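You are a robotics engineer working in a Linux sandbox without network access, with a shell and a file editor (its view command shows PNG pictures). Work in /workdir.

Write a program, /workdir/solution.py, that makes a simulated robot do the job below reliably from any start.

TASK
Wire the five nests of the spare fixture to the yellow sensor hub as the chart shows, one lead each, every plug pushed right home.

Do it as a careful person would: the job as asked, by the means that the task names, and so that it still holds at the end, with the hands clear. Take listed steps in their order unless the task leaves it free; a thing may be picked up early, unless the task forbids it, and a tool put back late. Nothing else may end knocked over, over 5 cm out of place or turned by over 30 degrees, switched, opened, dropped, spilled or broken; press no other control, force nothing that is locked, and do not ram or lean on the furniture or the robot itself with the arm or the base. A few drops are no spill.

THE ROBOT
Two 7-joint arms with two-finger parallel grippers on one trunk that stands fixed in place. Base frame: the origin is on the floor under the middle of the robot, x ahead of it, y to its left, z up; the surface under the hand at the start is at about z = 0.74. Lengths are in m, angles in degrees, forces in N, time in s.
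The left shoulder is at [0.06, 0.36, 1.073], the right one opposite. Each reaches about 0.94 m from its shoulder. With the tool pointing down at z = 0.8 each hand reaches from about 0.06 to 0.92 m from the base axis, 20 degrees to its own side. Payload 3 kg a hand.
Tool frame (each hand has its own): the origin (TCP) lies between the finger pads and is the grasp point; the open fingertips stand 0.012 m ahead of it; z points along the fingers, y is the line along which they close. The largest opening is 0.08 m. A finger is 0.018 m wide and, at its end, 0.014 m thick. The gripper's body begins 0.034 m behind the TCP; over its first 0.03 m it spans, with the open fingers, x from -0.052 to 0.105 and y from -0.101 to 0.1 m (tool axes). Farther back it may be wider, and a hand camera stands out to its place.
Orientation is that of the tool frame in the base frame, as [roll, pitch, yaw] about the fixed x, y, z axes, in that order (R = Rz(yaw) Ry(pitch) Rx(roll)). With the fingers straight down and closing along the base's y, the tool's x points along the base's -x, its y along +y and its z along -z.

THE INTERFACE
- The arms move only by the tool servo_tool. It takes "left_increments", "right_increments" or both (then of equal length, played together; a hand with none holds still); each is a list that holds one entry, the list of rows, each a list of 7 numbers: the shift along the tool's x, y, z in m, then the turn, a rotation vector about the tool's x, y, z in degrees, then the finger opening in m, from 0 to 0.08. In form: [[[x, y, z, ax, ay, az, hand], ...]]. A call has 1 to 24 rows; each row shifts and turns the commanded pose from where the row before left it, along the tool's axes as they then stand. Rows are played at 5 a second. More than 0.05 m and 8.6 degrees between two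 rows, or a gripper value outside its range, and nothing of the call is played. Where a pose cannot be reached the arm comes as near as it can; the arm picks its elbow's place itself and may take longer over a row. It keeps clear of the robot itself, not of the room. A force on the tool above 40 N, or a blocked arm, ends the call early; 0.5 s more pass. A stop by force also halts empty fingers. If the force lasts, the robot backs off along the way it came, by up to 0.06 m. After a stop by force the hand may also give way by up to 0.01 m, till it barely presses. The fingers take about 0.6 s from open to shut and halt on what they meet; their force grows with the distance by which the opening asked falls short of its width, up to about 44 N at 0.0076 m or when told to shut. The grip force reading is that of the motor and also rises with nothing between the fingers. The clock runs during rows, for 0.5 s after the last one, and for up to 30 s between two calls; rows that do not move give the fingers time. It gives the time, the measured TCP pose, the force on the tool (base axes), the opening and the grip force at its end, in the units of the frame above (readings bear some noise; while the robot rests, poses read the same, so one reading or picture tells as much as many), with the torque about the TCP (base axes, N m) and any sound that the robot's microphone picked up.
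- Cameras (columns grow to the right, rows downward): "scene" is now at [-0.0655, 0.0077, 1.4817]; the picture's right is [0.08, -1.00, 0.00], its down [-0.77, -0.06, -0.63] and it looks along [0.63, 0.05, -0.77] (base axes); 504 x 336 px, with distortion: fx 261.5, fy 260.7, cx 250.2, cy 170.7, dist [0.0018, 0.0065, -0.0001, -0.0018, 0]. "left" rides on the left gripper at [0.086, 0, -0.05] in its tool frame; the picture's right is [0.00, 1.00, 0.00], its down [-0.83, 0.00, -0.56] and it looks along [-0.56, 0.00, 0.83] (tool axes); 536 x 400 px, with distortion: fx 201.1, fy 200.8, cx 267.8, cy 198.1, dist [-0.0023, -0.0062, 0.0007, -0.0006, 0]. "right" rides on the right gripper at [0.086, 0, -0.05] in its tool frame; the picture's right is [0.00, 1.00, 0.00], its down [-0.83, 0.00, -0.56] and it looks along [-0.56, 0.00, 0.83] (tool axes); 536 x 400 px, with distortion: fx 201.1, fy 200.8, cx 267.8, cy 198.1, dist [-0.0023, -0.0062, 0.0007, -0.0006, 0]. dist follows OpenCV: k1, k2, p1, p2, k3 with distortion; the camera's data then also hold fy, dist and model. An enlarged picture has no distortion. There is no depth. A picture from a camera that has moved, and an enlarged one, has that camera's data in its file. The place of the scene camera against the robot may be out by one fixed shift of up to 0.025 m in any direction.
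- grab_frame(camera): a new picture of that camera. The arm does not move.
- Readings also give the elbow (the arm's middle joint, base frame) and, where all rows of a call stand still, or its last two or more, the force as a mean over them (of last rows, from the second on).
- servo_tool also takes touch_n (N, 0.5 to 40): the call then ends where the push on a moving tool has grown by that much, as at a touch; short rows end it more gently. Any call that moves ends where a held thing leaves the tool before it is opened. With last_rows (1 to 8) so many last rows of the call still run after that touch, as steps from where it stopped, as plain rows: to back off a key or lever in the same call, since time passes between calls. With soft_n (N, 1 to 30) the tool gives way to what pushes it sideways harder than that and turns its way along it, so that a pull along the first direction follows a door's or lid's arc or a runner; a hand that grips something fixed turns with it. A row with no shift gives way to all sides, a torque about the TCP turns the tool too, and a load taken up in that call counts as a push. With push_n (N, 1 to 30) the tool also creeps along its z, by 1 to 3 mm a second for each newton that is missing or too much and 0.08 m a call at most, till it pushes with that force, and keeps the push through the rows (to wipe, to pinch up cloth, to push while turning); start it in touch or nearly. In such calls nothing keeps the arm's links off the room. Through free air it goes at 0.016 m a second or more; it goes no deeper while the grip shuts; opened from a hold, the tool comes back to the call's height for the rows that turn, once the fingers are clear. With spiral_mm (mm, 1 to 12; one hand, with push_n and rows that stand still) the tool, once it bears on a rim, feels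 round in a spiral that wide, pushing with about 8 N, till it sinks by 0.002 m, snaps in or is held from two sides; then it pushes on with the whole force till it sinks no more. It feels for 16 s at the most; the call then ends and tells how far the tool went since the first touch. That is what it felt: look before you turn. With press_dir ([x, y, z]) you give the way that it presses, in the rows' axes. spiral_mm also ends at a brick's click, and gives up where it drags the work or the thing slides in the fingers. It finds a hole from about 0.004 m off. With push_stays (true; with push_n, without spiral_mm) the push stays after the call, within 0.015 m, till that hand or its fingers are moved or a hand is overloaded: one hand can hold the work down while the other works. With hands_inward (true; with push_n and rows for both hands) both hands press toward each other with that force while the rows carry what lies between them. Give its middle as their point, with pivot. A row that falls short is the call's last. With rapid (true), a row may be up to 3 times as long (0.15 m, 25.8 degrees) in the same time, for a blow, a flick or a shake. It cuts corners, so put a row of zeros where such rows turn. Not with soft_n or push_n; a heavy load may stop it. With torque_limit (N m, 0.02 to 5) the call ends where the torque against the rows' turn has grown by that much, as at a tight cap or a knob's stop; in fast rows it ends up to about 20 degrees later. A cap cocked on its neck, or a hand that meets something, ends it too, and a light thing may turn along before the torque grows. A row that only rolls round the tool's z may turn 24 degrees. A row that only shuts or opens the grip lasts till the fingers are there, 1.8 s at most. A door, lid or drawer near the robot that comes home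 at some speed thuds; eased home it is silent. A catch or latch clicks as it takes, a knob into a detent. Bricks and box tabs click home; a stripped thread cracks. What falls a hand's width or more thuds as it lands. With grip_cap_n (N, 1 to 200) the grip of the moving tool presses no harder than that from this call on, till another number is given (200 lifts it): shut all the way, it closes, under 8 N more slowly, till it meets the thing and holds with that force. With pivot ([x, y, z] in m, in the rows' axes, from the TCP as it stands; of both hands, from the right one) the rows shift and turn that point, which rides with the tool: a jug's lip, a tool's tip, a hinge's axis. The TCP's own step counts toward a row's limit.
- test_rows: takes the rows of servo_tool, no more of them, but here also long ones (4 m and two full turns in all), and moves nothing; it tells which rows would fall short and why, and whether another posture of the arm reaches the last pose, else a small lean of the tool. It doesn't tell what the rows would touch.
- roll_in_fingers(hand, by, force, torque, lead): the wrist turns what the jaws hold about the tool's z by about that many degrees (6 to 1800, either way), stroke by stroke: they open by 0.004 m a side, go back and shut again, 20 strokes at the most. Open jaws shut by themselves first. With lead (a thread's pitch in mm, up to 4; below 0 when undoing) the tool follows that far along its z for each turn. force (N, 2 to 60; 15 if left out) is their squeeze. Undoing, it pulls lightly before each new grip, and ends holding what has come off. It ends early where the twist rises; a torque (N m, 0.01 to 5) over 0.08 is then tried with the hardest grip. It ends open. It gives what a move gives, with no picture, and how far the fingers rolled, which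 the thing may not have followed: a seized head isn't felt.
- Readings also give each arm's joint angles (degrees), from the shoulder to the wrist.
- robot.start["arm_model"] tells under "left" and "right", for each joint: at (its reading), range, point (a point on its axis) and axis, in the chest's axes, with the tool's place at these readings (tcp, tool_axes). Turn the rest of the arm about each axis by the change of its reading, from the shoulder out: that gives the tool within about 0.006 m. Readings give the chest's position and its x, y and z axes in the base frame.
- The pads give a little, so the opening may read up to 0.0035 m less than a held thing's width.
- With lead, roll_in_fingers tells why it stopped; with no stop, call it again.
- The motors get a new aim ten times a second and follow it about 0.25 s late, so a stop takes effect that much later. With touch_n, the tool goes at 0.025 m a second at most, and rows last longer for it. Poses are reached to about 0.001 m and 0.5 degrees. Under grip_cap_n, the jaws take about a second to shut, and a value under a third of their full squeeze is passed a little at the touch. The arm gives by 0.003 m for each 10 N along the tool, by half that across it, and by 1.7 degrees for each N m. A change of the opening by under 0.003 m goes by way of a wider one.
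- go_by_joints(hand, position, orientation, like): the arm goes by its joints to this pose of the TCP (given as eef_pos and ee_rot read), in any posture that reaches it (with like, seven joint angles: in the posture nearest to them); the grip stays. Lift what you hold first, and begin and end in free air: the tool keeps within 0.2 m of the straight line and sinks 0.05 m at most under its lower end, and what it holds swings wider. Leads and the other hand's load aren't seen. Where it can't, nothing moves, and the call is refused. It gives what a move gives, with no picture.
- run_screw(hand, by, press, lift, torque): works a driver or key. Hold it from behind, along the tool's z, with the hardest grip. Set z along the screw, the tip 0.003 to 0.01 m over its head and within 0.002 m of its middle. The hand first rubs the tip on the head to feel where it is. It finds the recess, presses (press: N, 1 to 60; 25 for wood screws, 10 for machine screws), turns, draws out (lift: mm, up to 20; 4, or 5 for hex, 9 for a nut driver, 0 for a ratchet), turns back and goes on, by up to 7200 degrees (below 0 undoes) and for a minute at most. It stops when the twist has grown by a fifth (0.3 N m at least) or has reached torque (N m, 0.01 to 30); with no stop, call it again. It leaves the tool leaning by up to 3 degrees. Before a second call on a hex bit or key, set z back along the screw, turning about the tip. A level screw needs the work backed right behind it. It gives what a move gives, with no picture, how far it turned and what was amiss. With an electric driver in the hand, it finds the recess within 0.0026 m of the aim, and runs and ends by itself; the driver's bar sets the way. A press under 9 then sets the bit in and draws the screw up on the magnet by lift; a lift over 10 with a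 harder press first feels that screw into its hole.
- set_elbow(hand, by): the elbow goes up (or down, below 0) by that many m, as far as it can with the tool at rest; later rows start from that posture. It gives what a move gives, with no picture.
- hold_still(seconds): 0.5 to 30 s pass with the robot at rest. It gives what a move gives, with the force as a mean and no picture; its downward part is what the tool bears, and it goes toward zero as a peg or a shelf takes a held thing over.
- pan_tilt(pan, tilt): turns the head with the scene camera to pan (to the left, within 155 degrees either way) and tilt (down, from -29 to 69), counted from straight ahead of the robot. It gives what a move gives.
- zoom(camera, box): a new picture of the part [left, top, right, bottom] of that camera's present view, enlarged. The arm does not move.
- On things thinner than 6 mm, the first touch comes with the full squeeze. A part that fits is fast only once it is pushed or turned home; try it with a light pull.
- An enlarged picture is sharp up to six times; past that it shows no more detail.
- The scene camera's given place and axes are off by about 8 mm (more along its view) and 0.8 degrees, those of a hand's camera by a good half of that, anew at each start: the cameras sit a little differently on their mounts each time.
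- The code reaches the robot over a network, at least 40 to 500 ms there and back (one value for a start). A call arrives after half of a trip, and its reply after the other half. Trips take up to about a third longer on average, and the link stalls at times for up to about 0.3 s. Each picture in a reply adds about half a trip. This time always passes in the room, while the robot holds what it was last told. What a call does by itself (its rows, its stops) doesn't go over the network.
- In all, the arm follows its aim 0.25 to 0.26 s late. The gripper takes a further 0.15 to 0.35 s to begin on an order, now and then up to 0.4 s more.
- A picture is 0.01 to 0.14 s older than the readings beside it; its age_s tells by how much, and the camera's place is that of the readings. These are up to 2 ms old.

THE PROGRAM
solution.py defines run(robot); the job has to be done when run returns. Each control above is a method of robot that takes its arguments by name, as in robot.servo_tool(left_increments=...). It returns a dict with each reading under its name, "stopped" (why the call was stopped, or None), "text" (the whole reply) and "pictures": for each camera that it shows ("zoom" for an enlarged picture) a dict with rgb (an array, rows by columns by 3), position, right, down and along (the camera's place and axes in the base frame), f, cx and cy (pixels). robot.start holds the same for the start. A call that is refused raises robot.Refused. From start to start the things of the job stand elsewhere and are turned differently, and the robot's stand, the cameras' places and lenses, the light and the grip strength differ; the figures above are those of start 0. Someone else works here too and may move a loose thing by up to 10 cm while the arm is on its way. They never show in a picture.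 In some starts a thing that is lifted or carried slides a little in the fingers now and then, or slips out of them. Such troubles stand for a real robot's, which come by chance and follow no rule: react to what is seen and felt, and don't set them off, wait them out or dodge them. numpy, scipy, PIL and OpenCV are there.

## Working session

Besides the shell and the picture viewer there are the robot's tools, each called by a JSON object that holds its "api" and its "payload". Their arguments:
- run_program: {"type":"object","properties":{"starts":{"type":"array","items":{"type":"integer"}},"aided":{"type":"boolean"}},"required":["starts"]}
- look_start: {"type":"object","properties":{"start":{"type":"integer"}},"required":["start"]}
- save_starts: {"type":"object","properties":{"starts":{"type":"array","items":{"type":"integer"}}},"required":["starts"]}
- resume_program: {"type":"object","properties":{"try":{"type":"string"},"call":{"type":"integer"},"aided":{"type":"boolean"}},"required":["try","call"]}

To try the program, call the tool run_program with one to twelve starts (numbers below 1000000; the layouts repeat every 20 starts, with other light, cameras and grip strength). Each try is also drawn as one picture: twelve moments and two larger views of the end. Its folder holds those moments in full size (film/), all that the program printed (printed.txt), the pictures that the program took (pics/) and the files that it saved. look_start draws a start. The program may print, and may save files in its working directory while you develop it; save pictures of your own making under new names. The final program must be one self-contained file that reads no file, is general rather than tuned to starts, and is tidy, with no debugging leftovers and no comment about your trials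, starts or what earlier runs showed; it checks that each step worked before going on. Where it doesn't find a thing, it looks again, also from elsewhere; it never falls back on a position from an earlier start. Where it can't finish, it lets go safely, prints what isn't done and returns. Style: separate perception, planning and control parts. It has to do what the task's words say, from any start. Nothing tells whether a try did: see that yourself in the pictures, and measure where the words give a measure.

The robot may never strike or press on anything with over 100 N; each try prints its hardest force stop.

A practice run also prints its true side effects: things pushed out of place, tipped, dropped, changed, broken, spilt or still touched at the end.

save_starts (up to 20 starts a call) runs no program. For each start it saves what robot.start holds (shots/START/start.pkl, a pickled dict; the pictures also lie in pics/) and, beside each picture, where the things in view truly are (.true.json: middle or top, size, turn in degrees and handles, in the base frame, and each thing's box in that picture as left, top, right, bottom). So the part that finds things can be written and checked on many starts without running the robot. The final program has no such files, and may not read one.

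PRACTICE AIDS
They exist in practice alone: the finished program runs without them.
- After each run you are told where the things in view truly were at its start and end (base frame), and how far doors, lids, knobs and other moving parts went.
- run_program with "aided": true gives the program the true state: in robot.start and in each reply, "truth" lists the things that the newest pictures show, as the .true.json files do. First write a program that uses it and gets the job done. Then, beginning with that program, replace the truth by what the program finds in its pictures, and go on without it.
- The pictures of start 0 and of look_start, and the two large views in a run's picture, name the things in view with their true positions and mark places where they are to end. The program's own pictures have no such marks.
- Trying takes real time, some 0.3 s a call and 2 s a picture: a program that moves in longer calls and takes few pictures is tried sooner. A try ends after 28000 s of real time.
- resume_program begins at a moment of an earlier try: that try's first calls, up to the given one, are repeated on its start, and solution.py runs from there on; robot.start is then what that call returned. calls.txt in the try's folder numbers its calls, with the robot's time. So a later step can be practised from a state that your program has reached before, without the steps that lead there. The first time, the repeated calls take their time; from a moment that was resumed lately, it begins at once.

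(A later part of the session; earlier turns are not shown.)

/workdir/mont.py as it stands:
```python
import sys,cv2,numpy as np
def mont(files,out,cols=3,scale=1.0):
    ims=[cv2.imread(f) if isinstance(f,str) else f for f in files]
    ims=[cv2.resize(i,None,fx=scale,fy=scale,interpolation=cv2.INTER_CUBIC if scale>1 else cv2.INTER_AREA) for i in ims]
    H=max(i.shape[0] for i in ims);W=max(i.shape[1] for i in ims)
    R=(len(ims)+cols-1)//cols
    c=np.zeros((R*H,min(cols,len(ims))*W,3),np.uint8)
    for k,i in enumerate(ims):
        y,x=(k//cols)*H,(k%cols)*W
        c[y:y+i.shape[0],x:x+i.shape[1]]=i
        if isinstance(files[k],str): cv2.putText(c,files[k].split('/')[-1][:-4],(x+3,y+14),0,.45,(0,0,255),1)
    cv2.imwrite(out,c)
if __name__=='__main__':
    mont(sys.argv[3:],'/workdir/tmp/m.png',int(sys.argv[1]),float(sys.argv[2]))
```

View /workdir/tmp/m.png

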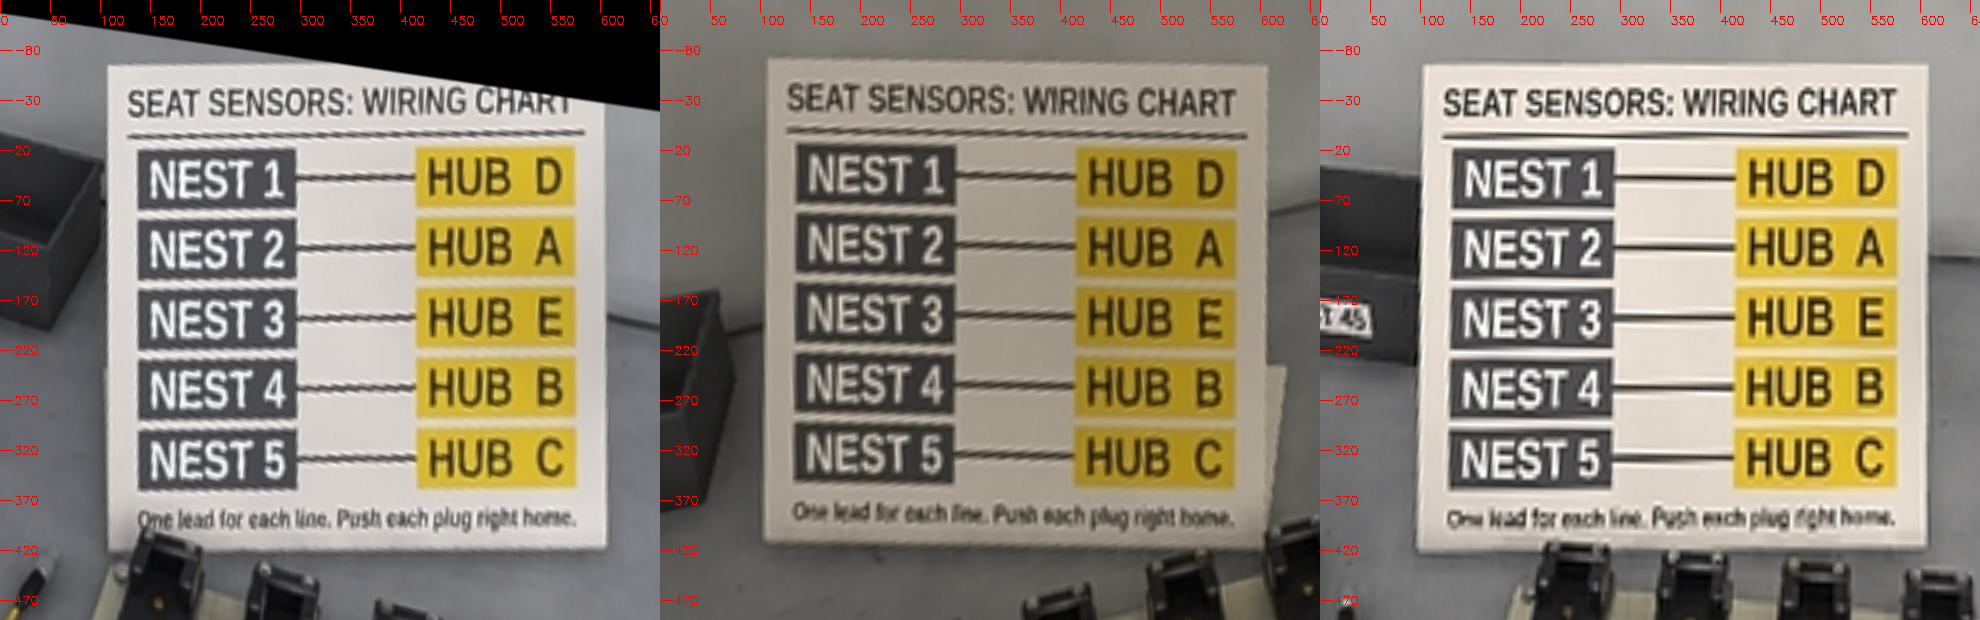

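```bash
cd /workdir && ls && cat src/0_head.py src/1_perc.py
```

```text
body.py
geo.py
lib.py
mont.py
mot.py
pics
runs
shots
solution.py
src
start0
t1.py
t2.py
t3.py
t4.py
t_sock.py
tmp
"""Wire the five nests of the spare fixture to the sensor hub, as the chart shows.

Each lead is lifted by one plug, so that the other one hangs straight down. The free hand takes
the hanging plug at a slant that suits the upright sockets; then the hands change places and the
first hand does likewise. The plugs are measured in the fingers, pushed home and tried by a pull.
Lengths are in metres, angles in degrees, forces in newtons.
"""
from dataclasses import dataclass

import cv2
import numpy as np
from scipy.ndimage import maximum_filter
from scipy.optimize import least_squares, linear_sum_assignment
from scipy.spatial.transform import Rotation

HANDS = ("left", "right")
SIDE = {"left": 1, "right": -1}
OTHER = {"left": "right", "right": "left"}
UP = np.array([0.0, 0.0, 1.0])
FINGERS_DOWN = np.diag([-1.0, 1.0, -1.0])

TABLE_Z = 0.74
SOCKET_HEIGHT = 0.034
NEST_PITCH, HUB_PITCH = 0.093, 0.054
PLUG_LENGTH, PLUG_RADIUS, PIN_LENGTH = 0.058, 0.007, 0.012


def unit(vectors):
    vectors = np.asarray(vectors, float)
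    return vectors / np.linalg.norm(vectors, axis=-1, keepdims=True)


def level(heading):
    """The horizontal direction at this heading."""
    angle = np.radians(heading)
    return np.stack([np.cos(angle), np.sin(angle), np.zeros_like(angle)], axis=-1)


def heading_of(vector):
    return np.degrees(np.arctan2(vector[1], vector[0]))


class Trouble(Exception):
    """A step did not work."""


# -------------------------------------------------------------------------------- perception

class View:
    """A picture with its camera. `error` shifts and turns the camera along its own axes."""

    def __init__(self, picture, error=np.zeros(6)):
        self.picture = picture
        self.rgb = picture["rgb"]
        given = np.array([picture["right"], picture["down"], picture["along"]], float)
        self.eye = np.array(picture["position"], float) + error[:3] @ given
        self.axes = Rotation.from_rotvec(error[3:]).as_matrix() @ given

    def project(self, points):
        seen = (np.asarray(points, float) - self.eye) @ self.axes.T
        depth = np.maximum(seen[..., 2], 1e-3)
        x, y = np.clip(seen[..., 0] / depth, -2, 2), np.clip(seen[..., 1] / depth, -2, 2)
        k1, k2, p1, p2, k3 = self.picture.get("dist", np.zeros(5))
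        r2 = x * x + y * y
        bend = 1 + r2 * (k1 + r2 * (k2 + r2 * k3))
        u = x * bend + 2 * p1 * x * y + p2 * (r2 + 2 * x * x)
        v = y * bend + 2 * p2 * x * y + p1 * (r2 + 2 * y * y)
        f = self.picture["f"]
        return np.stack([u * f + self.picture["cx"], v * self.picture.get("fy", f) + self.picture["cy"]], -1)

    def shows(self, points):
        pixels = self.project(points)
        return np.all((pixels >= 0) & (pixels <= np.array(self.rgb.shape[1::-1]) - 1), axis=-1)

    def colours(self, points):
        """The colours that the picture shows at these points of the room."""
        pixels = self.project(points).astype(np.float32)
        flat = np.pad(pixels.reshape(-1, 2), ((0, -pixels[..., 0].size % 1000), (0, 0)))
        found = cv2.remap(self.rgb.astype(np.float32), flat.reshape(-1, 1000, 2), None,
                          cv2.INTER_LINEAR, borderMode=cv2.BORDER_REPLICATE)
        return found.reshape(-1, 3)[:pixels[..., 0].size].reshape(*pixels.shape[:-1], 3)

    def box_around(self, points, margin=1.15):
        """The zoom box that holds these points."""
        return zoom_box(self.project(points), self.rgb.shape, margin)


def zoom_box(pixels, shape, margin):
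    size = np.array(shape[1::-1], float)
    low, high = pixels.min(0), pixels.max(0)
    half = size / 2 * np.clip(((high - low) / size).max() * margin, 1 / 6, 1)
    middle = np.clip((low + high) / 2, half, size - half)
    return [int(round(edge)) for edge in (*(middle - half), *(middle + half))]


def plane_grid(middle, reach, step):
    """Points of a level plane around `middle`, as an array of x by y by 3."""
    xs, ys = (np.arange(-r, r, step) for r in reach)
    return middle + np.stack(np.meshgrid(xs, ys, [0.0], indexing="ij"), -1)[:, :, 0]


def yellowness(rgb):
    rgb = np.asarray(rgb, np.float32)
    return (np.minimum(rgb[..., 0], rgb[..., 1]) - rgb[..., 2]) / (rgb.sum(-1) + 30)


def brightness(rgb):
    return np.log(rgb.mean(-1) + 10)


def outlines(mask):
    return cv2.findContours(mask.astype(np.uint8), cv2.RETR_EXTERNAL, cv2.CHAIN_APPROX_NONE)[0]


def find_hub(view):
    """The rough middle of the hub, a yellow bar on the table, or None."""
    step = 0.002
    grid = plane_grid(np.array([0.6, 0, TABLE_Z + 0.025]), (0.35, 0.6), step)
    mask = ((yellowness(view.colours(grid)) > 0.17) & view.shows(grid)).astype(np.uint8)
    mask = cv2.morphologyEx(mask, cv2.MORPH_OPEN, np.ones((5, 5)))
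    mask = cv2.morphologyEx(mask, cv2.MORPH_CLOSE, np.ones((19, 19)))
    bars = []
    for outline in outlines(mask):
        (column, row), sides, _ = cv2.minAreaRect(outline)
        misfit = abs(max(sides) * step - 5.4 * HUB_PITCH) + abs(min(sides) * step - 0.075)
        bars.append((misfit, int(row), int(column)))
    return grid[min(bars)[1:]] if bars and min(bars)[0] < 0.1 else None


def find_chart_labels(rgb):
    """The corners of the chart's five yellow labels, from the top down, or None."""
    labels = []
    for outline in outlines(yellowness(rgb) > 0.17):
        points = cv2.convexHull(outline)[:, 0].astype(np.float32)
        sides = cv2.minAreaRect(points)[1]
        if min(sides) >= 4 and 1.5 < max(sides) / min(sides) < 6 \
                and cv2.contourArea(outline) > 0.45 * sides[0] * sides[1]:
            spread = (points - points.mean(0)) / np.ptp(points, axis=0)
            corners = [points[np.argmax(spread @ way)] for way in ((-1, -1), (1, -1), (1, 1), (-1, 1))]
            labels.append((np.array(corners), max(sides)))
    for top, width in sorted(labels, key=lambda label: label[0][:, 1].mean()):
        stack = [top]
        for corners, size in sorted(labels, key=lambda label: label[0][:, 1].mean()):
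            across, down = (corners - stack[-1]).mean(0) / width
            if abs(across) < 0.25 and 0.15 < down < 0.75 and 0.7 < size / width < 1.3:
                stack.append(corners)
        if len(stack) == 5:
            return np.array(stack)
    return None


def glyph_shape(mask):
    """The last character in a mask of writing, at a standard size and with unit norm."""
    boxes = [cv2.boundingRect(outline) for outline in outlines(mask)]
    boxes = [box for box in boxes if 0.35 < box[3] / mask.shape[0] < 0.95]
    if not boxes:
        return np.zeros(20 * 28)
    x, y, width, height = max(boxes)
    glyph = mask[y:y + height, x:x + width].astype(np.float32)
    glyph = cv2.GaussianBlur(cv2.resize(glyph, (20, 28), interpolation=cv2.INTER_AREA), (0, 0), 1.2)
    return unit(glyph.ravel() - glyph.mean() + 1e-9)


def read_characters(masks, alphabet):
    """For each mask the index of its last character in the alphabet (each once), or None."""
    models = [glyph_shape(cv2.putText(np.zeros((100, 100), np.uint8), character, (15, 80),
                                      cv2.FONT_HERSHEY_SIMPLEX, 2.6, 1, 11)) for character in alphabet]
    likeness = np.array([glyph_shape(mask) for mask in masks]) @ np.array(models).T
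    rows, found = linear_sum_assignment(likeness, maximize=True)
    return found if np.sort(likeness[rows, found])[1] > 0.45 else None


def read_chart(rgb):
    """The chart's lines as pairs of (nest, hub socket), both counted from 0, or None."""
    labels = find_chart_labels(rgb)
    if labels is None:
        return None
    width, height, pitch, lead_in = 150, 54, 70, 420
    flat = np.array([[(lead_in + x, 20 + pitch * row + y) for x, y in
                      ((0, 0), (width, 0), (width, height), (0, height))] for row in range(5)], np.float32)
    homography = cv2.findHomography(labels.reshape(-1, 2), flat.reshape(-1, 2))[0]
    grey = cv2.warpPerspective(rgb, homography, (lead_in + width, 40 + 5 * pitch))[..., 0]
    paper = np.median(grey[:, lead_in - 40:lead_in - 10])
    letters, digits = [], []
    for row in range(5):
        line = grey[20 + pitch * row:20 + pitch * row + height]
        label = line[2:-2, lead_in + 4:-4]
        letters.append(label < 0.62 * np.percentile(label, 75))
        plates = [cv2.boundingRect(outline) for outline in outlines(cv2.morphologyEx(
            (line[:, :lead_in - 10] < 0.62 * paper).astype(np.uint8), cv2.MORPH_OPEN, np.ones((7, 7))))]
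        plates = [plate for plate in plates if plate[3] > 0.6 * height]
        if not plates:
            return None
        x, y, across, tall = max(plates)
        label = line[y + 2:y + tall - 2, max(x + across - width, 0):x + across - 4]
        digits.append(label > 0.62 * paper)
    nests, sockets = read_characters(digits, "12345"), read_characters(letters, "ABCDE")
    return None if nests is None or sockets is None else sorted(zip(nests.tolist(), sockets.tolist()))


def centre_ring(view, middle):
    """Fit a socket's two circles. Gives their middle, or None where they are not clean."""
    ways, radii = level(np.arange(0, 360, 7.5)), np.arange(0.002, 0.0135, 0.00025)
    design = np.block([[ways[:, :2], np.ones((48, 1)), np.zeros((48, 1))],
                       [ways[:, :2], np.zeros((48, 1)), np.ones((48, 1))]])
    for _ in range(3):
        blue = view.colours(middle + ways[:, None] * radii[:, None])[..., 2]
        slope = np.gradient(cv2.GaussianBlur(blue, (9, 1), 1.5), axis=1)
        weights = [np.maximum(sign * slope, 0) ** 2 * np.exp(-((radii - radius) / 0.002) ** 2) + 1e-9
                   for radius, sign in ((0.005, 1), (0.01, -1))]
        edges = 1000 * np.concatenate([weight @ radii / weight.sum(1) for weight in weights])
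        fit = least_squares(lambda q: design @ q - edges, [0, 0, 5, 10], loss="soft_l1", f_scale=0.15)
        middle = middle + np.append(fit.x[:2], 0) / 1000
    return middle if np.median(abs(fit.fun)) < 0.22 else None


def find_rings(view, around):
    """Middles of the sockets (bright rings round dark holes) that the view shows near a place."""
    grid = plane_grid(np.append(around[:2], TABLE_Z + SOCKET_HEIGHT), (0.15, 0.3), 0.001)
    blue = cv2.GaussianBlur(np.log(view.colours(grid)[..., 2] + 12), (0, 0), 0.8)

    def moved(by):
        return cv2.warpAffine(blue, np.float32([[1, 0, by[0]], [0, 1, by[1]]]), blue.shape[::-1],
                              borderMode=cv2.BORDER_REPLICATE)

    contrasts = [np.minimum(moved(7.5 * way) - moved(2.5 * way), 2 * (moved(7.5 * way) - moved(12 * way)))
                 for way in level(np.arange(0, 360, 22.5))]
    score = np.sort(contrasts, axis=0)[4:9].mean(0)
    peaks = grid[(score == maximum_filter(score, 9)) & (score > 0.18) & view.shows(grid)]
    rings = [centre_ring(view, peak) for peak in peaks]
    return [ring for ring in rings if ring is not None]


def find_row(rings, pitch, middle):
    """The five evenly spaced places, from the left, that most of the rings lie at, or None."""
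    rings, best, row = np.array(rings), 0, None
    for a in rings:
        for b in rings:
            steps = np.linalg.norm(b - a) / pitch
            if round(steps) not in (2, 3, 4) or abs(steps - round(steps)) > 0.1 or b[1] > a[1]:
                continue
            for first in range(round(steps) - 4, 1):
                places = a + np.arange(first, first + 5)[:, None] * unit(b - a) * pitch
                near = np.linalg.norm(rings - places[:, None], axis=2) < 0.012
                seen = near.sum(1)
                merit = np.minimum(seen, 2).sum() + 0.01 * seen.sum() - np.linalg.norm(places[2] - middle) / pitch
                if np.count_nonzero(seen) >= 3 and merit > best:
                    best, row = merit, places
    return row


def locate_sockets(sightings, hub):
    """Fit both rows of sockets, and the errors of the hand cameras, to what these have seen.

    `sightings` lists (hand, view, rings). Gives (nests, hub sockets, errors by hand), or None.
    """
    rings = [ring for _, _, found in sightings for ring in found]
    hub_row = find_row(rings, HUB_PITCH, hub) if rings else None
    if hub_row is None:
        return None
    others = [ring for ring in rings if np.linalg.norm(hub_row - ring, axis=1).min() > 0.03]
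    nest_row = find_row(others, NEST_PITCH, hub_row[2])
    if nest_row is None:
        return None
    guess = np.vstack([nest_row, hub_row])
    matches = []
    for hand, view, found in sightings:
        found = [ring for ring in found if np.linalg.norm(guess - ring, axis=1).min() < 0.018]
        if len(found) >= 3:
            matches.append((HANDS.index(hand), view.picture, view.project(found),
                            [np.linalg.norm(guess - ring, axis=1).argmin() for ring in found]))
    if any(sum(match[0] == index for match in matches) < 3 for index in (0, 1)):
        return None

    def sockets(q):
        rows = q[12:].reshape(2, 2, 3)
        return guess + np.vstack([shift + np.arange(-2, 3)[:, None] * step for shift, step in rows])

    def misfit(q):
        pixels = [View(picture, q[6 * index:6 * index + 6]).project(sockets(q)[which]) - seen
                  for index, picture, seen, which in matches]
        return np.concatenate([np.vstack(pixels).ravel(), q[:12] * np.tile([20] * 3 + [10] * 3, 2)])

    fit = least_squares(misfit, np.zeros(24), loss="soft_l1", f_scale=0.2, x_scale=0.001)
    if np.median(abs(fit.fun)) > 0.3:
        return None
    return sockets(fit.x)[:5], sockets(fit.x)[5:], dict(zip(HANDS, fit.x[:12].reshape(2, 6)))


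@dataclass
class Plug:
    """A plug's middle, and the unit vector from there to its tip."""
    middle: np.ndarray
    axis: np.ndarray

    def at(self, behind_tip):
        return self.middle + np.multiply.outer(PLUG_LENGTH / 2 - np.asarray(behind_tip), self.axis)


def plug_likeness(view, middles, axes):
    """How well each guess shows a bright collar, a black body and a yellow cable (good from 1)."""
    across = unit(np.cross(axes, middles - view.eye))

    def colours(places):
        behind, aside = np.array(places).T / 1000
        return view.colours(middles[:, None] + (PLUG_LENGTH / 2 - behind)[:, None] * axes[:, None]
                            + aside[:, None] * across[:, None])

    body = brightness(colours([(29, -3.5), (29, 3.5), (35, 0), (42, -3.5), (42, 3.5), (49, 0), (54.5, 0)]))
    body = (body.mean(1) + np.sort(body)[:, -2]) / 2
    collar = np.sort(brightness(colours([(15, 0), (18, -3), (18, 3), (22, -3), (22, 3)])))[:, 1] - body
    flanks = brightness(colours([(behind, sign * aside) for sign in (-1, 1) for behind, aside in
                                 ((30, 10), (40, 10), (50, 8.5), (56, 7))])) - body[:, None]
    cable = yellowness(colours([(61.5, 0), (65, 0)])).mean(1) - np.maximum(
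        yellowness(colours([(54, 0), (18, 0)])).max(1), 0)
    signs = np.stack([collar / 0.5, np.sort(flanks)[:, 3:6].mean(1) / 0.4, cable / 0.08])
    seen = view.shows(middles + 0.02 * axes) & view.shows(middles - 0.035 * axes)
    return np.where(seen, np.minimum(signs.min(0), 1.5) + 0.05 * (signs.sum(0) + flanks.mean(1)), 0)


PLUG_SIDES = np.array([(3, 4.5), (6, 4.5), (9, 4.5), (14.5, 7.5), (17, 7.5), (20, 7.5), (23, 7.5), (29, 7),
                       (35, 7), (41, 7), (48, 5.6), (51, 4.6), (53.5, 4.05), (56, 3.5)]) / 1000


def plug_outline(plug, eye):
    """Points of a plug's outline as seen from `eye`, the ways across it, and which way it darkens."""
    across = unit(np.cross(plug.axis, plug.middle - eye))
    near = np.cross(plug.axis, across)
    near *= np.sign(near @ (eye - plug.middle))
    behind, radius = PLUG_SIDES.T
    lean = radius[:, None] / ((eye - plug.middle) @ near)
    points = [plug.at(behind) + radius[:, None] * (sign * across * np.sqrt(1 - lean ** 2) + lean * near)
              for sign in (-1, 1)]
    ways = [np.tile(sign * across, (len(behind), 1)) for sign in (-1, 1)]
    black = [behind > 0.0253] * 2
    for behind, radius, outward, silhouette in ((0, 0.0036, 1, True), (0.0253, 0.0069, 1, False),
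                                                (PLUG_LENGTH, 0.0031, -1, False)):
        facing = np.sign(outward * plug.axis @ (eye - plug.at(behind))) if silhouette else -1
        turn = np.radians([-35, -12, 12, 35])[:, None]
        points.append(plug.at(behind) + radius * (np.sin(turn) * across - facing * np.cos(turn) * near))
        ways.append(np.tile(outward * plug.axis, (4, 1)))
        black.append([not silhouette] * 4)
    return np.vstack(points), np.vstack(ways), np.concatenate(black)


def find_edges(view, plug, reach):
    """The edges that the view shows within `reach` of a plug's outline, with a weight for each."""
    points, ways, black = plug_outline(plug, view.eye)
    along = unit(np.cross(ways, points - view.eye))
    offsets = np.linspace(-1.5, 1.5, 41) * reach
    strips = view.colours(points[:, None, None] + offsets[:, None, None] * ways[:, None, None]
                          + np.linspace(-0.0006, 0.0006, 3)[:, None] * along[:, None, None]).mean(2)
    slope = np.gradient(cv2.GaussianBlur(np.sqrt(strips + 5), (7, 1), 1.2), axis=1)
    strength = np.where(black[:, None], np.maximum(slope.mean(2), 0), np.sqrt((slope ** 2).mean(2)))
    peak = np.argmax(strength * np.exp(-(offsets / reach) ** 2), axis=1)
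    window = strength ** 2 * (abs(np.arange(41) - peak[:, None]) <= 4) + 1e-12
    found = points + (window @ offsets / window.sum(1))[:, None] * ways
    normals = unit(np.cross(along, found - view.eye))
    return found, normals, np.minimum(np.sqrt(window.sum(1)) / 0.4, 1) * view.shows(found)


def fit_plug(views, guess, shift_slack, turn_slack):
    """Fit the plug's shape to its edges. The slacks tell how far the guess may be off, by axis.

    Gives the plug and the share of its outline that has an edge close by.
    """
    slack = np.concatenate([shift_slack, np.radians(turn_slack)])

    def posed(q):
        return Plug(guess.middle + q[:3] * slack[:3], Rotation.from_rotvec(q[3:] * slack[3:]).apply(guess.axis))

    def misses(q):
        return np.concatenate([((plug_outline(posed(q), view.eye)[0] - found) * normals).sum(1)
                               for view, (found, normals, _) in zip(views, edges)])

    q = np.zeros(6)
    for reach in (0.003, 0.002, 0.0015, 0.001, 0.001):
        edges = [find_edges(view, posed(q), reach) for view in views]
        weights = np.concatenate([weight for _, _, weight in edges])
        for _ in range(3):
            miss = misses(q)
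            trust = weights / (reach / 5) / np.sqrt(1 + (miss / (reach / 5)) ** 2)
            slopes = np.stack([(misses(q + step) - miss) / 1e-3 for step in np.eye(6) * 1e-3], 1)
            q = q - np.linalg.lstsq(np.vstack([slopes * trust[:, None], np.eye(6)]),
                                    np.concatenate([miss * trust, q]), rcond=None)[0]
    return posed(q), np.mean((abs(misses(q)) < 0.0005) * (weights > 0.3))


def best_guesses(view, middles, axes, apart):
    """The likeliest plugs among all pairs of middles and axes, no two of them close together."""
    if not len(middles):
        return []
    likeness = np.array([plug_likeness(view, middles, np.tile(axis, (len(middles), 1))) for axis in axes])
    merit, plugs = likeness.max(0), []
    while merit.max() > 1:
        best = merit.argmax()
        plugs.append(Plug(middles[best], axes[likeness[:, best].argmax()]))
        merit[np.linalg.norm(middles - middles[best], axis=1) < apart] = 0
    return plugs


def find_lying_plugs(view, around, reach):
    """The plugs that lie on the table near a place."""
    grid = plane_grid(np.append(around[:2], TABLE_Z + PLUG_RADIUS), reach, 0.002)
    colours = view.colours(grid)
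    light = brightness(colours)
    likely = (maximum_filter(yellowness(colours), 41) > 0.1) & (maximum_filter(light, 15) - light > 0.4)
    guesses = best_guesses(view, grid[likely & view.shows(grid)], level(np.arange(0, 360, 7.5)), 0.012)
    fits = [fit_plug([view], guess, (0.004, 0.004, 0.0005), (2, 2, 8)) for guess in guesses]
    return [plug for plug, share in fits if share > 0.45]


def find_hanging_plug(view, around, reach):
    """The plug that hangs, tip down, near a place, or None."""
    distance = np.linalg.norm(around - view.eye)
    ahead = unit(around - view.eye)
    across = unit(np.cross(ahead, UP))
    spread = np.arange(-reach, reach, 0.002)
    rays = unit(ahead * distance + spread[:, None, None] * across + spread[:, None] * np.cross(across, ahead))
    rays = rays.reshape(-1, 3)
    shown = view.colours(view.eye + rays)
    rays = rays[brightness(shown) < np.log(70)]
    depths = np.geomspace(max(distance - reach, 0.06), distance + reach, 9)
    middles = view.eye + (depths[:, None, None] * rays).reshape(-1, 3)
    axes = unit([tilt * across - UP for tilt in (-0.24, -0.12, 0, 0.12, 0.24)])
    for guess in best_guesses(view, middles, axes, 0.03)[:4]:
        plug, share = fit_plug([view], guess, (0.02, 0.02, 0.02), (4, 4, 4))
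        if share > 0.5:
            return plug
    return None


def find_held_plug(views, slants):
    """The plug between the fingers, from views in the tool's frame, or None."""
    middles = np.stack(np.meshgrid(np.arange(-0.02, 0.021, 0.002), np.arange(-0.002, 0.0021, 0.001),
                                   np.arange(-0.01, 0.031, 0.0015)), -1).reshape(-1, 3)
    axes = np.array([[np.sin(slant), 0, np.cos(slant)] for slant in np.radians(slants)])
    guesses = [guess for view in views for guess in best_guesses(view, middles, axes, 1)]
    fits = [fit_plug(views, guess, (0.01, 0.002, 0.01), (3, 12, 3)) for guess in guesses]
    plug, share = max(fits, key=lambda fit: fit[1], default=(None, 0))
    return plug if share > 0.45 else None
```

```bash
cd /workdir && cat src/2_plan.py src/3_ctl.py src/dev.py src/x1.py lib.py
```

```text
# ---------------------------------------------------------------------------------- planning

@dataclass
class Pose:
    """A tool pose: from fingers down it is rolled, pitched forward and turned to a heading.

    The angles are not wrapped, so they also say which way round the wrist gets there.
    """
    at: np.ndarray
    heading: float = 0.0
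    pitch: float = 0.0
    roll: float = 0.0

    def __post_init__(self):
        self.at = np.array(self.at, float)

    @property
    def angles(self):
        return np.array([self.heading, self.pitch, self.roll], float)

    @property
    def axes(self):
        turn = Rotation.from_euler("ZYZ", [self.heading, -self.pitch, self.roll], degrees=True)
        return turn.as_matrix() @ FINGERS_DOWN

    def shifted(self, by):
        return Pose(self.at + by, *self.angles)

    def towards(self, other, share):
        return Pose(self.at + share * (other.at - self.at),
                    *(self.angles + share * (other.angles - self.angles)))


# ----------------------------------------------------------------------------------- control

class Arms:
    """Smooth moves of one or both tools, and their readings."""

    MAX_ROWS, ROW_TIME, ROW_TURN = 24, 0.2, 8.2

    def __init__(self, robot):
        self.robot = robot
        self.reading = robot.start
        self.opening = dict.fromkeys(HANDS, 0.08)
        self.pose = {hand: Pose(self.place(hand)) for hand in HANDS}
        self.aim = {hand: (self.place(hand), self.axes(hand)) for hand in HANDS}

    def place(self, hand):
        return np.array(self.reading[hand + "_eef_pos"], float)

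    def axes(self, hand):
        return Rotation.from_euler("xyz", self.reading[hand + "_ee_rot"], degrees=True).as_matrix()

    def force(self, hand):
        return np.array(self.reading[hand + "_wrist_force"], float)

    def gap(self, hand):
        return self.reading[hand + "_finger_gap"]

    def heard(self, sound):
        return any(line.startswith("heard") and sound in line
                   for line in self.reading["text"].splitlines())

    def rest(self, seconds=0.5):
        """Wait, then take the measured poses as those that the next rows start from."""
        self.reading = self.robot.hold_still(seconds=seconds)
        for hand in HANDS:
            self.aim[hand] = self.place(hand), self.axes(hand)
            self.pose[hand] = Pose(self.place(hand), *self.pose[hand].angles)

    def play(self, rows, **options):
        increments = {hand + "_increments": [np.asarray(rows[hand], float).tolist()] for hand in rows}
        self.reading = self.robot.servo_tool(**increments, **options)
        return self.reading["stopped"]

    def move(self, goals, speed=0.24, opening=None, **options):
        """Take the hands to their goals, easing in and out. Tells whether they got there."""
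        self.opening.update(opening or {})
        starts = {hand: Pose(self.aim[hand][0], *self.pose[hand].angles) for hand in goals}
        drifts = {hand: Rotation.from_matrix(starts[hand].axes.T @ self.aim[hand][1]).as_rotvec()
                  for hand in goals}

        def between(hand, share):
            pose = starts[hand].towards(goals[hand], share)
            return pose.at, pose.axes @ Rotation.from_rotvec(drifts[hand] * (1 - share)).as_matrix()

        def rows_for(hand, shares):
            path = [between(hand, share) for share in shares]
            return np.array([[*(b - a) @ axes, *Rotation.from_matrix(axes.T @ ahead).as_rotvec(degrees=True),
                              self.opening[hand]] for (a, axes), (b, ahead) in zip(path, path[1:])])

        needed = 2
        for hand in goals:
            rows = rows_for(hand, np.linspace(0, 1, 13))
            needed = max(needed, 12 * np.linalg.norm(rows[:, :3], axis=1).max() / (speed * self.ROW_TIME),
                         12 * np.linalg.norm(rows[:, 3:6], axis=1).max() / self.ROW_TURN)
        needed *= np.pi / 2
        calls = int(np.ceil(needed / self.MAX_ROWS))
        ease = (1 - np.cos(np.linspace(0, np.pi, int(np.ceil(needed / calls)) + 1))) / 2
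        for call in range(calls):
            shares = (call + ease) / calls
            if self.play({hand: rows_for(hand, shares) for hand in goals}, **options):
                self.rest()
                for hand in goals:
                    misses = [Rotation.from_matrix(between(hand, share)[1].T @ self.axes(hand)).magnitude()
                              for share in shares]
                    reached = starts[hand].towards(goals[hand], shares[np.argmin(misses)])
                    self.pose[hand] = Pose(self.place(hand), *reached.angles)
                return False
        for hand, goal in goals.items():
            self.pose[hand], self.aim[hand] = goal, (goal.at, goal.axes)
        return True

    def grip(self, hand, opening):
        self.opening[hand] = opening
        self.play({hand: [[0, 0, 0, 0, 0, 0, opening]] * 3})

    def press(self, hand, newtons, **options):
        """Push straight down, with the tool otherwise standing still."""
        down = (-UP @ self.aim[hand][1]).tolist()
        self.play({hand: [[0, 0, 0, 0, 0, 0, self.opening[hand]]] * 8},
                  push_n=newtons, press_dir=down, **options)
        snapped = self.heard("snap")
        self.rest()
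        return snapped


# ---- development wrapper (not part of the solution)
import sys as _sys, pickle as _pickle, traceback as _tb, os as _os
def log(*a):
    with open('log.txt','a') as f: print(*a,file=f)
def mm(x): return np.round(np.array(x,float)*1000,1).tolist()
class Spy:
    def __init__(s,r): s._r=r; s.start=r.start; s.Refused=r.Refused; s.n=0; s.truth=None; s.state=None; _os.makedirs('p',exist_ok=True)
    def __getattr__(s,name):
        def call(**kw):
            f=_sys._getframe(1); tags=[]
            while f and f.f_code.co_name not in('run',): 
                if f.f_code.co_name[0]!='<': tags.append(f.f_code.co_name)
                f=f.f_back
            tag='/'.join(t for t in tags[::-1] if t not in('play','move','go','real_run','do_all'))
            try: r=getattr(s._r,name)(**kw)
            except Exception as e: log('REFUSED',name,tag,e); raise
            s.n+=1
            if r.get('pictures'):
                p=list(r['pictures'].values())[0]; s.truth=r.get('truth')
                fn=f"p/{s.n:04d}_{tag.replace('/','-')[-40:]}_{kw.get('camera')}"
                cv2.imwrite(fn+'.png',p['rgb'][:,:,::-1])
                _pickle.dump(dict(cam={k:v for k,v in p.items() if k!='rgb'},truth=s.truth,state=s.state),open(fn+'.pkl','wb'))
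                return r
            s.state={k:v for k,v in r.items() if k not in('pictures','text','truth')}
            hs=[h for h in HANDS if h+'_increments' in kw]
            opt={k:v for k,v in kw.items() if 'increments' not in k and k!='press_dir'}
            if 'time_s' in r and name!='hold_still':
                log(f"#{s.n} t{r['time_s']} {tag} {name if name!='servo_tool' else ''}{opt or ''}",*[f"{h[0].upper()}{len(kw[h+'_increments'][0])} {[int(round(v*1000)) for v in r[h+'_eef_pos']]} F{[round(v) for v in r[h+'_wrist_force']]} g{r[h+'_finger_gap']*1000:.1f} J{[int(v) for v in r[h+'_joint angles']]}" for h in hs])
            for l in r['text'].split('\n'):
                if not l.startswith(('time_s','left_','right_','chest','head pan','left joints','right joints')): log('   TEXT',l)
            return r
        return call
def true_plugs(spy): return [t for t in spy.truth or [] if t['name']=='sensor plug']

def run(robot):
    spy=Spy(robot); A=Arms(spy)
    nests=[np.array([.5189,y,.7742]) for y in(.1965,.1032,.010,-.0831,-.1761)]
    hubs=dict(zip('ABCDE',[np.array([.4339,y,.7742]) for y in(.1282,.0741,.02,-.0341,-.0881)]))
    def plugs(cam,box=None):
        spy.grab_frame(camera=cam) if box is None else spy.zoom(camera=cam,box=box)
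        return true_plugs(spy)
    def park(h): return Pose([.45,SIDE[h]*.5,1.1])
    def hanging(h,near):
        out=[]
        for k in range(2):
            t=min(plugs(h),key=lambda t:np.linalg.norm(t['centre']-near)); out.append(t['centre']); log('HANG',t['centre'],t['tilt'])
        return np.mean(out,0)
    def catch(h,near,heading):
        P=Pose(near,heading,32); back=-level(heading); side=P.axes[:,1]*SIDE[h]
        A.move({h:P.shifted(back*.11)},opening={h:.08}); A.rest(4)
        c=hanging(h,near)
        P=Pose(c+[0,0,.010]-P.axes[:,2]*.003,heading,32)
        A.move({h:P.shifted(back*.06+side*.024)},speed=.1); A.rest(3)
        c=hanging(h,near); plugs(h,[168,170,368,320])
        P=Pose(c+[0,0,.010]-P.axes[:,2]*.003,heading,32)
        A.move({h:P.shifted(side*.024)},speed=.05)
        A.move({h:P},speed=.025,opening={h:.032}); plugs(h)
        A.grip(h,0); plugs(h,[178,215,358,350])
    def inhand(h):
        A.rest(); t=min(plugs(h,[168,210,368,360]),key=lambda t:np.linalg.norm(t['centre']-A.place(h)))
        c=(t['centre']-A.place(h))@A.axes(h); log('INHAND',h,mm(c),t['tilt'],A.pose[h].angles); return c,t['tilt']
    A.move({h:park(h) for h in HANDS})
    for n,x,a,at in[(3,'E','right',(.626,-.396)),(2,'A','left',(.656,.313)),(4,'B','left',(.604,.398)),(1,'D','right',(.727,-.17))]:
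        b=OTHER[a]; s=SIDE[a]
        log('==== lead',n,x)
        A.move({a:Pose([.5,s*.36,1.1])})
        t=min(plugs(a),key=lambda t:np.linalg.norm(np.array(t['centre'][:2])-at))
        yaw=t['yaw']+90; d=level(yaw)
        P=Pose(np.array(t['centre'])-d*.008,yaw,0,-180*s); P.at[2]=.7523
        A.move({a:Pose(P.at*[1,1,0]+[0,0,1.05],*P.angles)},opening={a:.03})
        A.move({a:P.shifted([0,0,.08])}); A.rest(); plugs(a)
        A.move({a:P.shifted([0,0,.012])},speed=.1)
        A.move({a:P.shifted([0,0,-.004])},speed=.02,touch_n=3)
        A.move({a:A.pose[a].shifted([0,0,.0007])}); A.grip(a,0)
        A.move({a:P.shifted([0,0,.3])},speed=.15); plugs('scene')
        st=np.array([.52,.01+s*.35,0])
        H=Pose(st+[0,0,1.18],0,45,-180*s).shifted([.04,0,0])
        A.move({a:H},speed=.15); A.rest(1)
        A.move({a:H.shifted([0,0,.17])},speed=.08); plugs('scene')
        far=heading_of(st-[.06,-s*.36,0])
        A.move({b:Pose([.42,-s*.05,1.12],far,32)})
        catch(b,st+[0,0,.92],far)
        plugs('scene')
        # swap
        A.move({a:Pose(st+[0,s*.13,1.16],-50*s,40,-90*s),b:Pose(st+[-.02,-s*.13,1.12],far,45,90*s)}); plugs('scene')
        hold=Pose(st+level(far)*.05+[0,0,1.35],far,75,180*s)
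        A.move({a:Pose(st+[-.03,s*.04,.98],-40*s,32,0),b:hold}); plugs('scene')
        A.grip(a,.03); A.rest(2); plugs('scene'); A.grip(a,.08)
        catch(a,st+[0,0,.92],-40*s)
        plugs('scene')
        mid=(nests[n-1]+hubs[x])/2
        target={'left':nests[n-1],'right':hubs[x]} if nests[n-1][1]>hubs[x][1] else {'right':nests[n-1],'left':hubs[x]}
        isnest={h:target[h] is nests[n-1] for h in HANDS}
        def upright(h,at,th): return Pose(at,0,-th,-180*SIDE[h]) if isnest[h] else Pose(at,0,th,0)
        A.move({a:Pose(st+[0,s*.1,1.14],-20*s,20,0),b:Pose(st+[0,-s*.17,1.14],far/2,20,180*s)}); plugs('scene')
        A.move({h:upright(h,[target[h][0],mid[1]+SIDE[h]*.13,1.06],0) for h in HANDS}); plugs('scene')
        G={h:inhand(h) for h in HANDS}
        first=[h for h in HANDS if isnest[h]][0]
        for h in(first,OTHER[first]):
            c,th=G[h]; tip=c+.028*np.array([np.sin(np.radians(th)),0,np.cos(np.radians(th))])
            P=upright(h,[0,0,0],th); P.at=target[h]-P.axes@tip
            goals={h:P.shifted([0,0,.04])}
            if h==first: goals[OTHER[h]]=upright(OTHER[h],target[OTHER[h]]*[1,0,0]+[-.02,target[h][1]-SIDE[h]*.22,.98],20)
            A.move(goals,speed=.15); A.rest(); plugs('scene',[120,70,380,240]); plugs(h)
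            A.move({h:P.shifted([0,0,.003])},speed=.04,touch_n=5); A.rest()
            ok=A.press(h,20,spiral_mm=4); log('PRESS',ok,mm(A.place(h)-P.at)); plugs(h,[148,180,388,360])
            A.grip(h,.028); P=A.pose[h]
            out=P.axes@[1,0,0]; out=unit(out*[1,1,0])
            A.move({h:P.shifted(-P.axes[:,2]*.03+out*.015)},speed=.05,touch_n=5)
            A.move({h:A.pose[h].shifted(out*.02+[0,SIDE[h]*.0,.2])},speed=.1)
            A.move({h:park(h)}); plugs('scene',[120,70,380,240])
        log('SEATED',[(t['centre'],t['tilt']) for t in plugs('scene',[170,110,330,230]) if t['centre'][2]>.77])
import pickle,glob,time,sys
exec(''.join(open(f'/workdir/src/{n}.py').read() for n in('0_head','1_perc','2_plan')))
def old(f):
    d=pickle.load(open(f,'rb')); return list(d['pictures'].values())[0],d
def new(f):
    f=f[:-4]; d=pickle.load(open(f+'.pkl','rb')); p=dict(d['cam'],rgb=cv2.imread(f+'.png')[:,:,::-1].copy()); return p,d
def mm(x): return np.round(np.array(x,float)*1000,1).tolist()
np.set_printoptions(suppress=True,linewidth=170,precision=4)
def T(d): return [t for t in d['truth'] if t['name']=='sensor plug']
def tc(q): return q.at(.028)
def in_tool(p,st,h):
    R=Rotation.from_euler('xyz',st[h+'_ee_rot'],degrees=True).as_matrix(); o=np.array(st[h+'_eef_pos'])
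    return dict(p,position=(p['position']-o)@R,**{k:p[k]@R for k in('right','down','along')}),R,o
def draw(v,plugs,cols=((0,0,255),(0,255,0),(255,0,0)),im=None):
    im=v.rgb[:,:,::-1].copy() if im is None else im
    for q,c in zip(plugs,cols):
        for u in v.project(plug_outline(q,v.eye)[0]): cv2.circle(im,tuple(np.round(u*16).astype(int).tolist()),20,c,-1,cv2.LINE_AA,4)
    return im
from mont import mont
```

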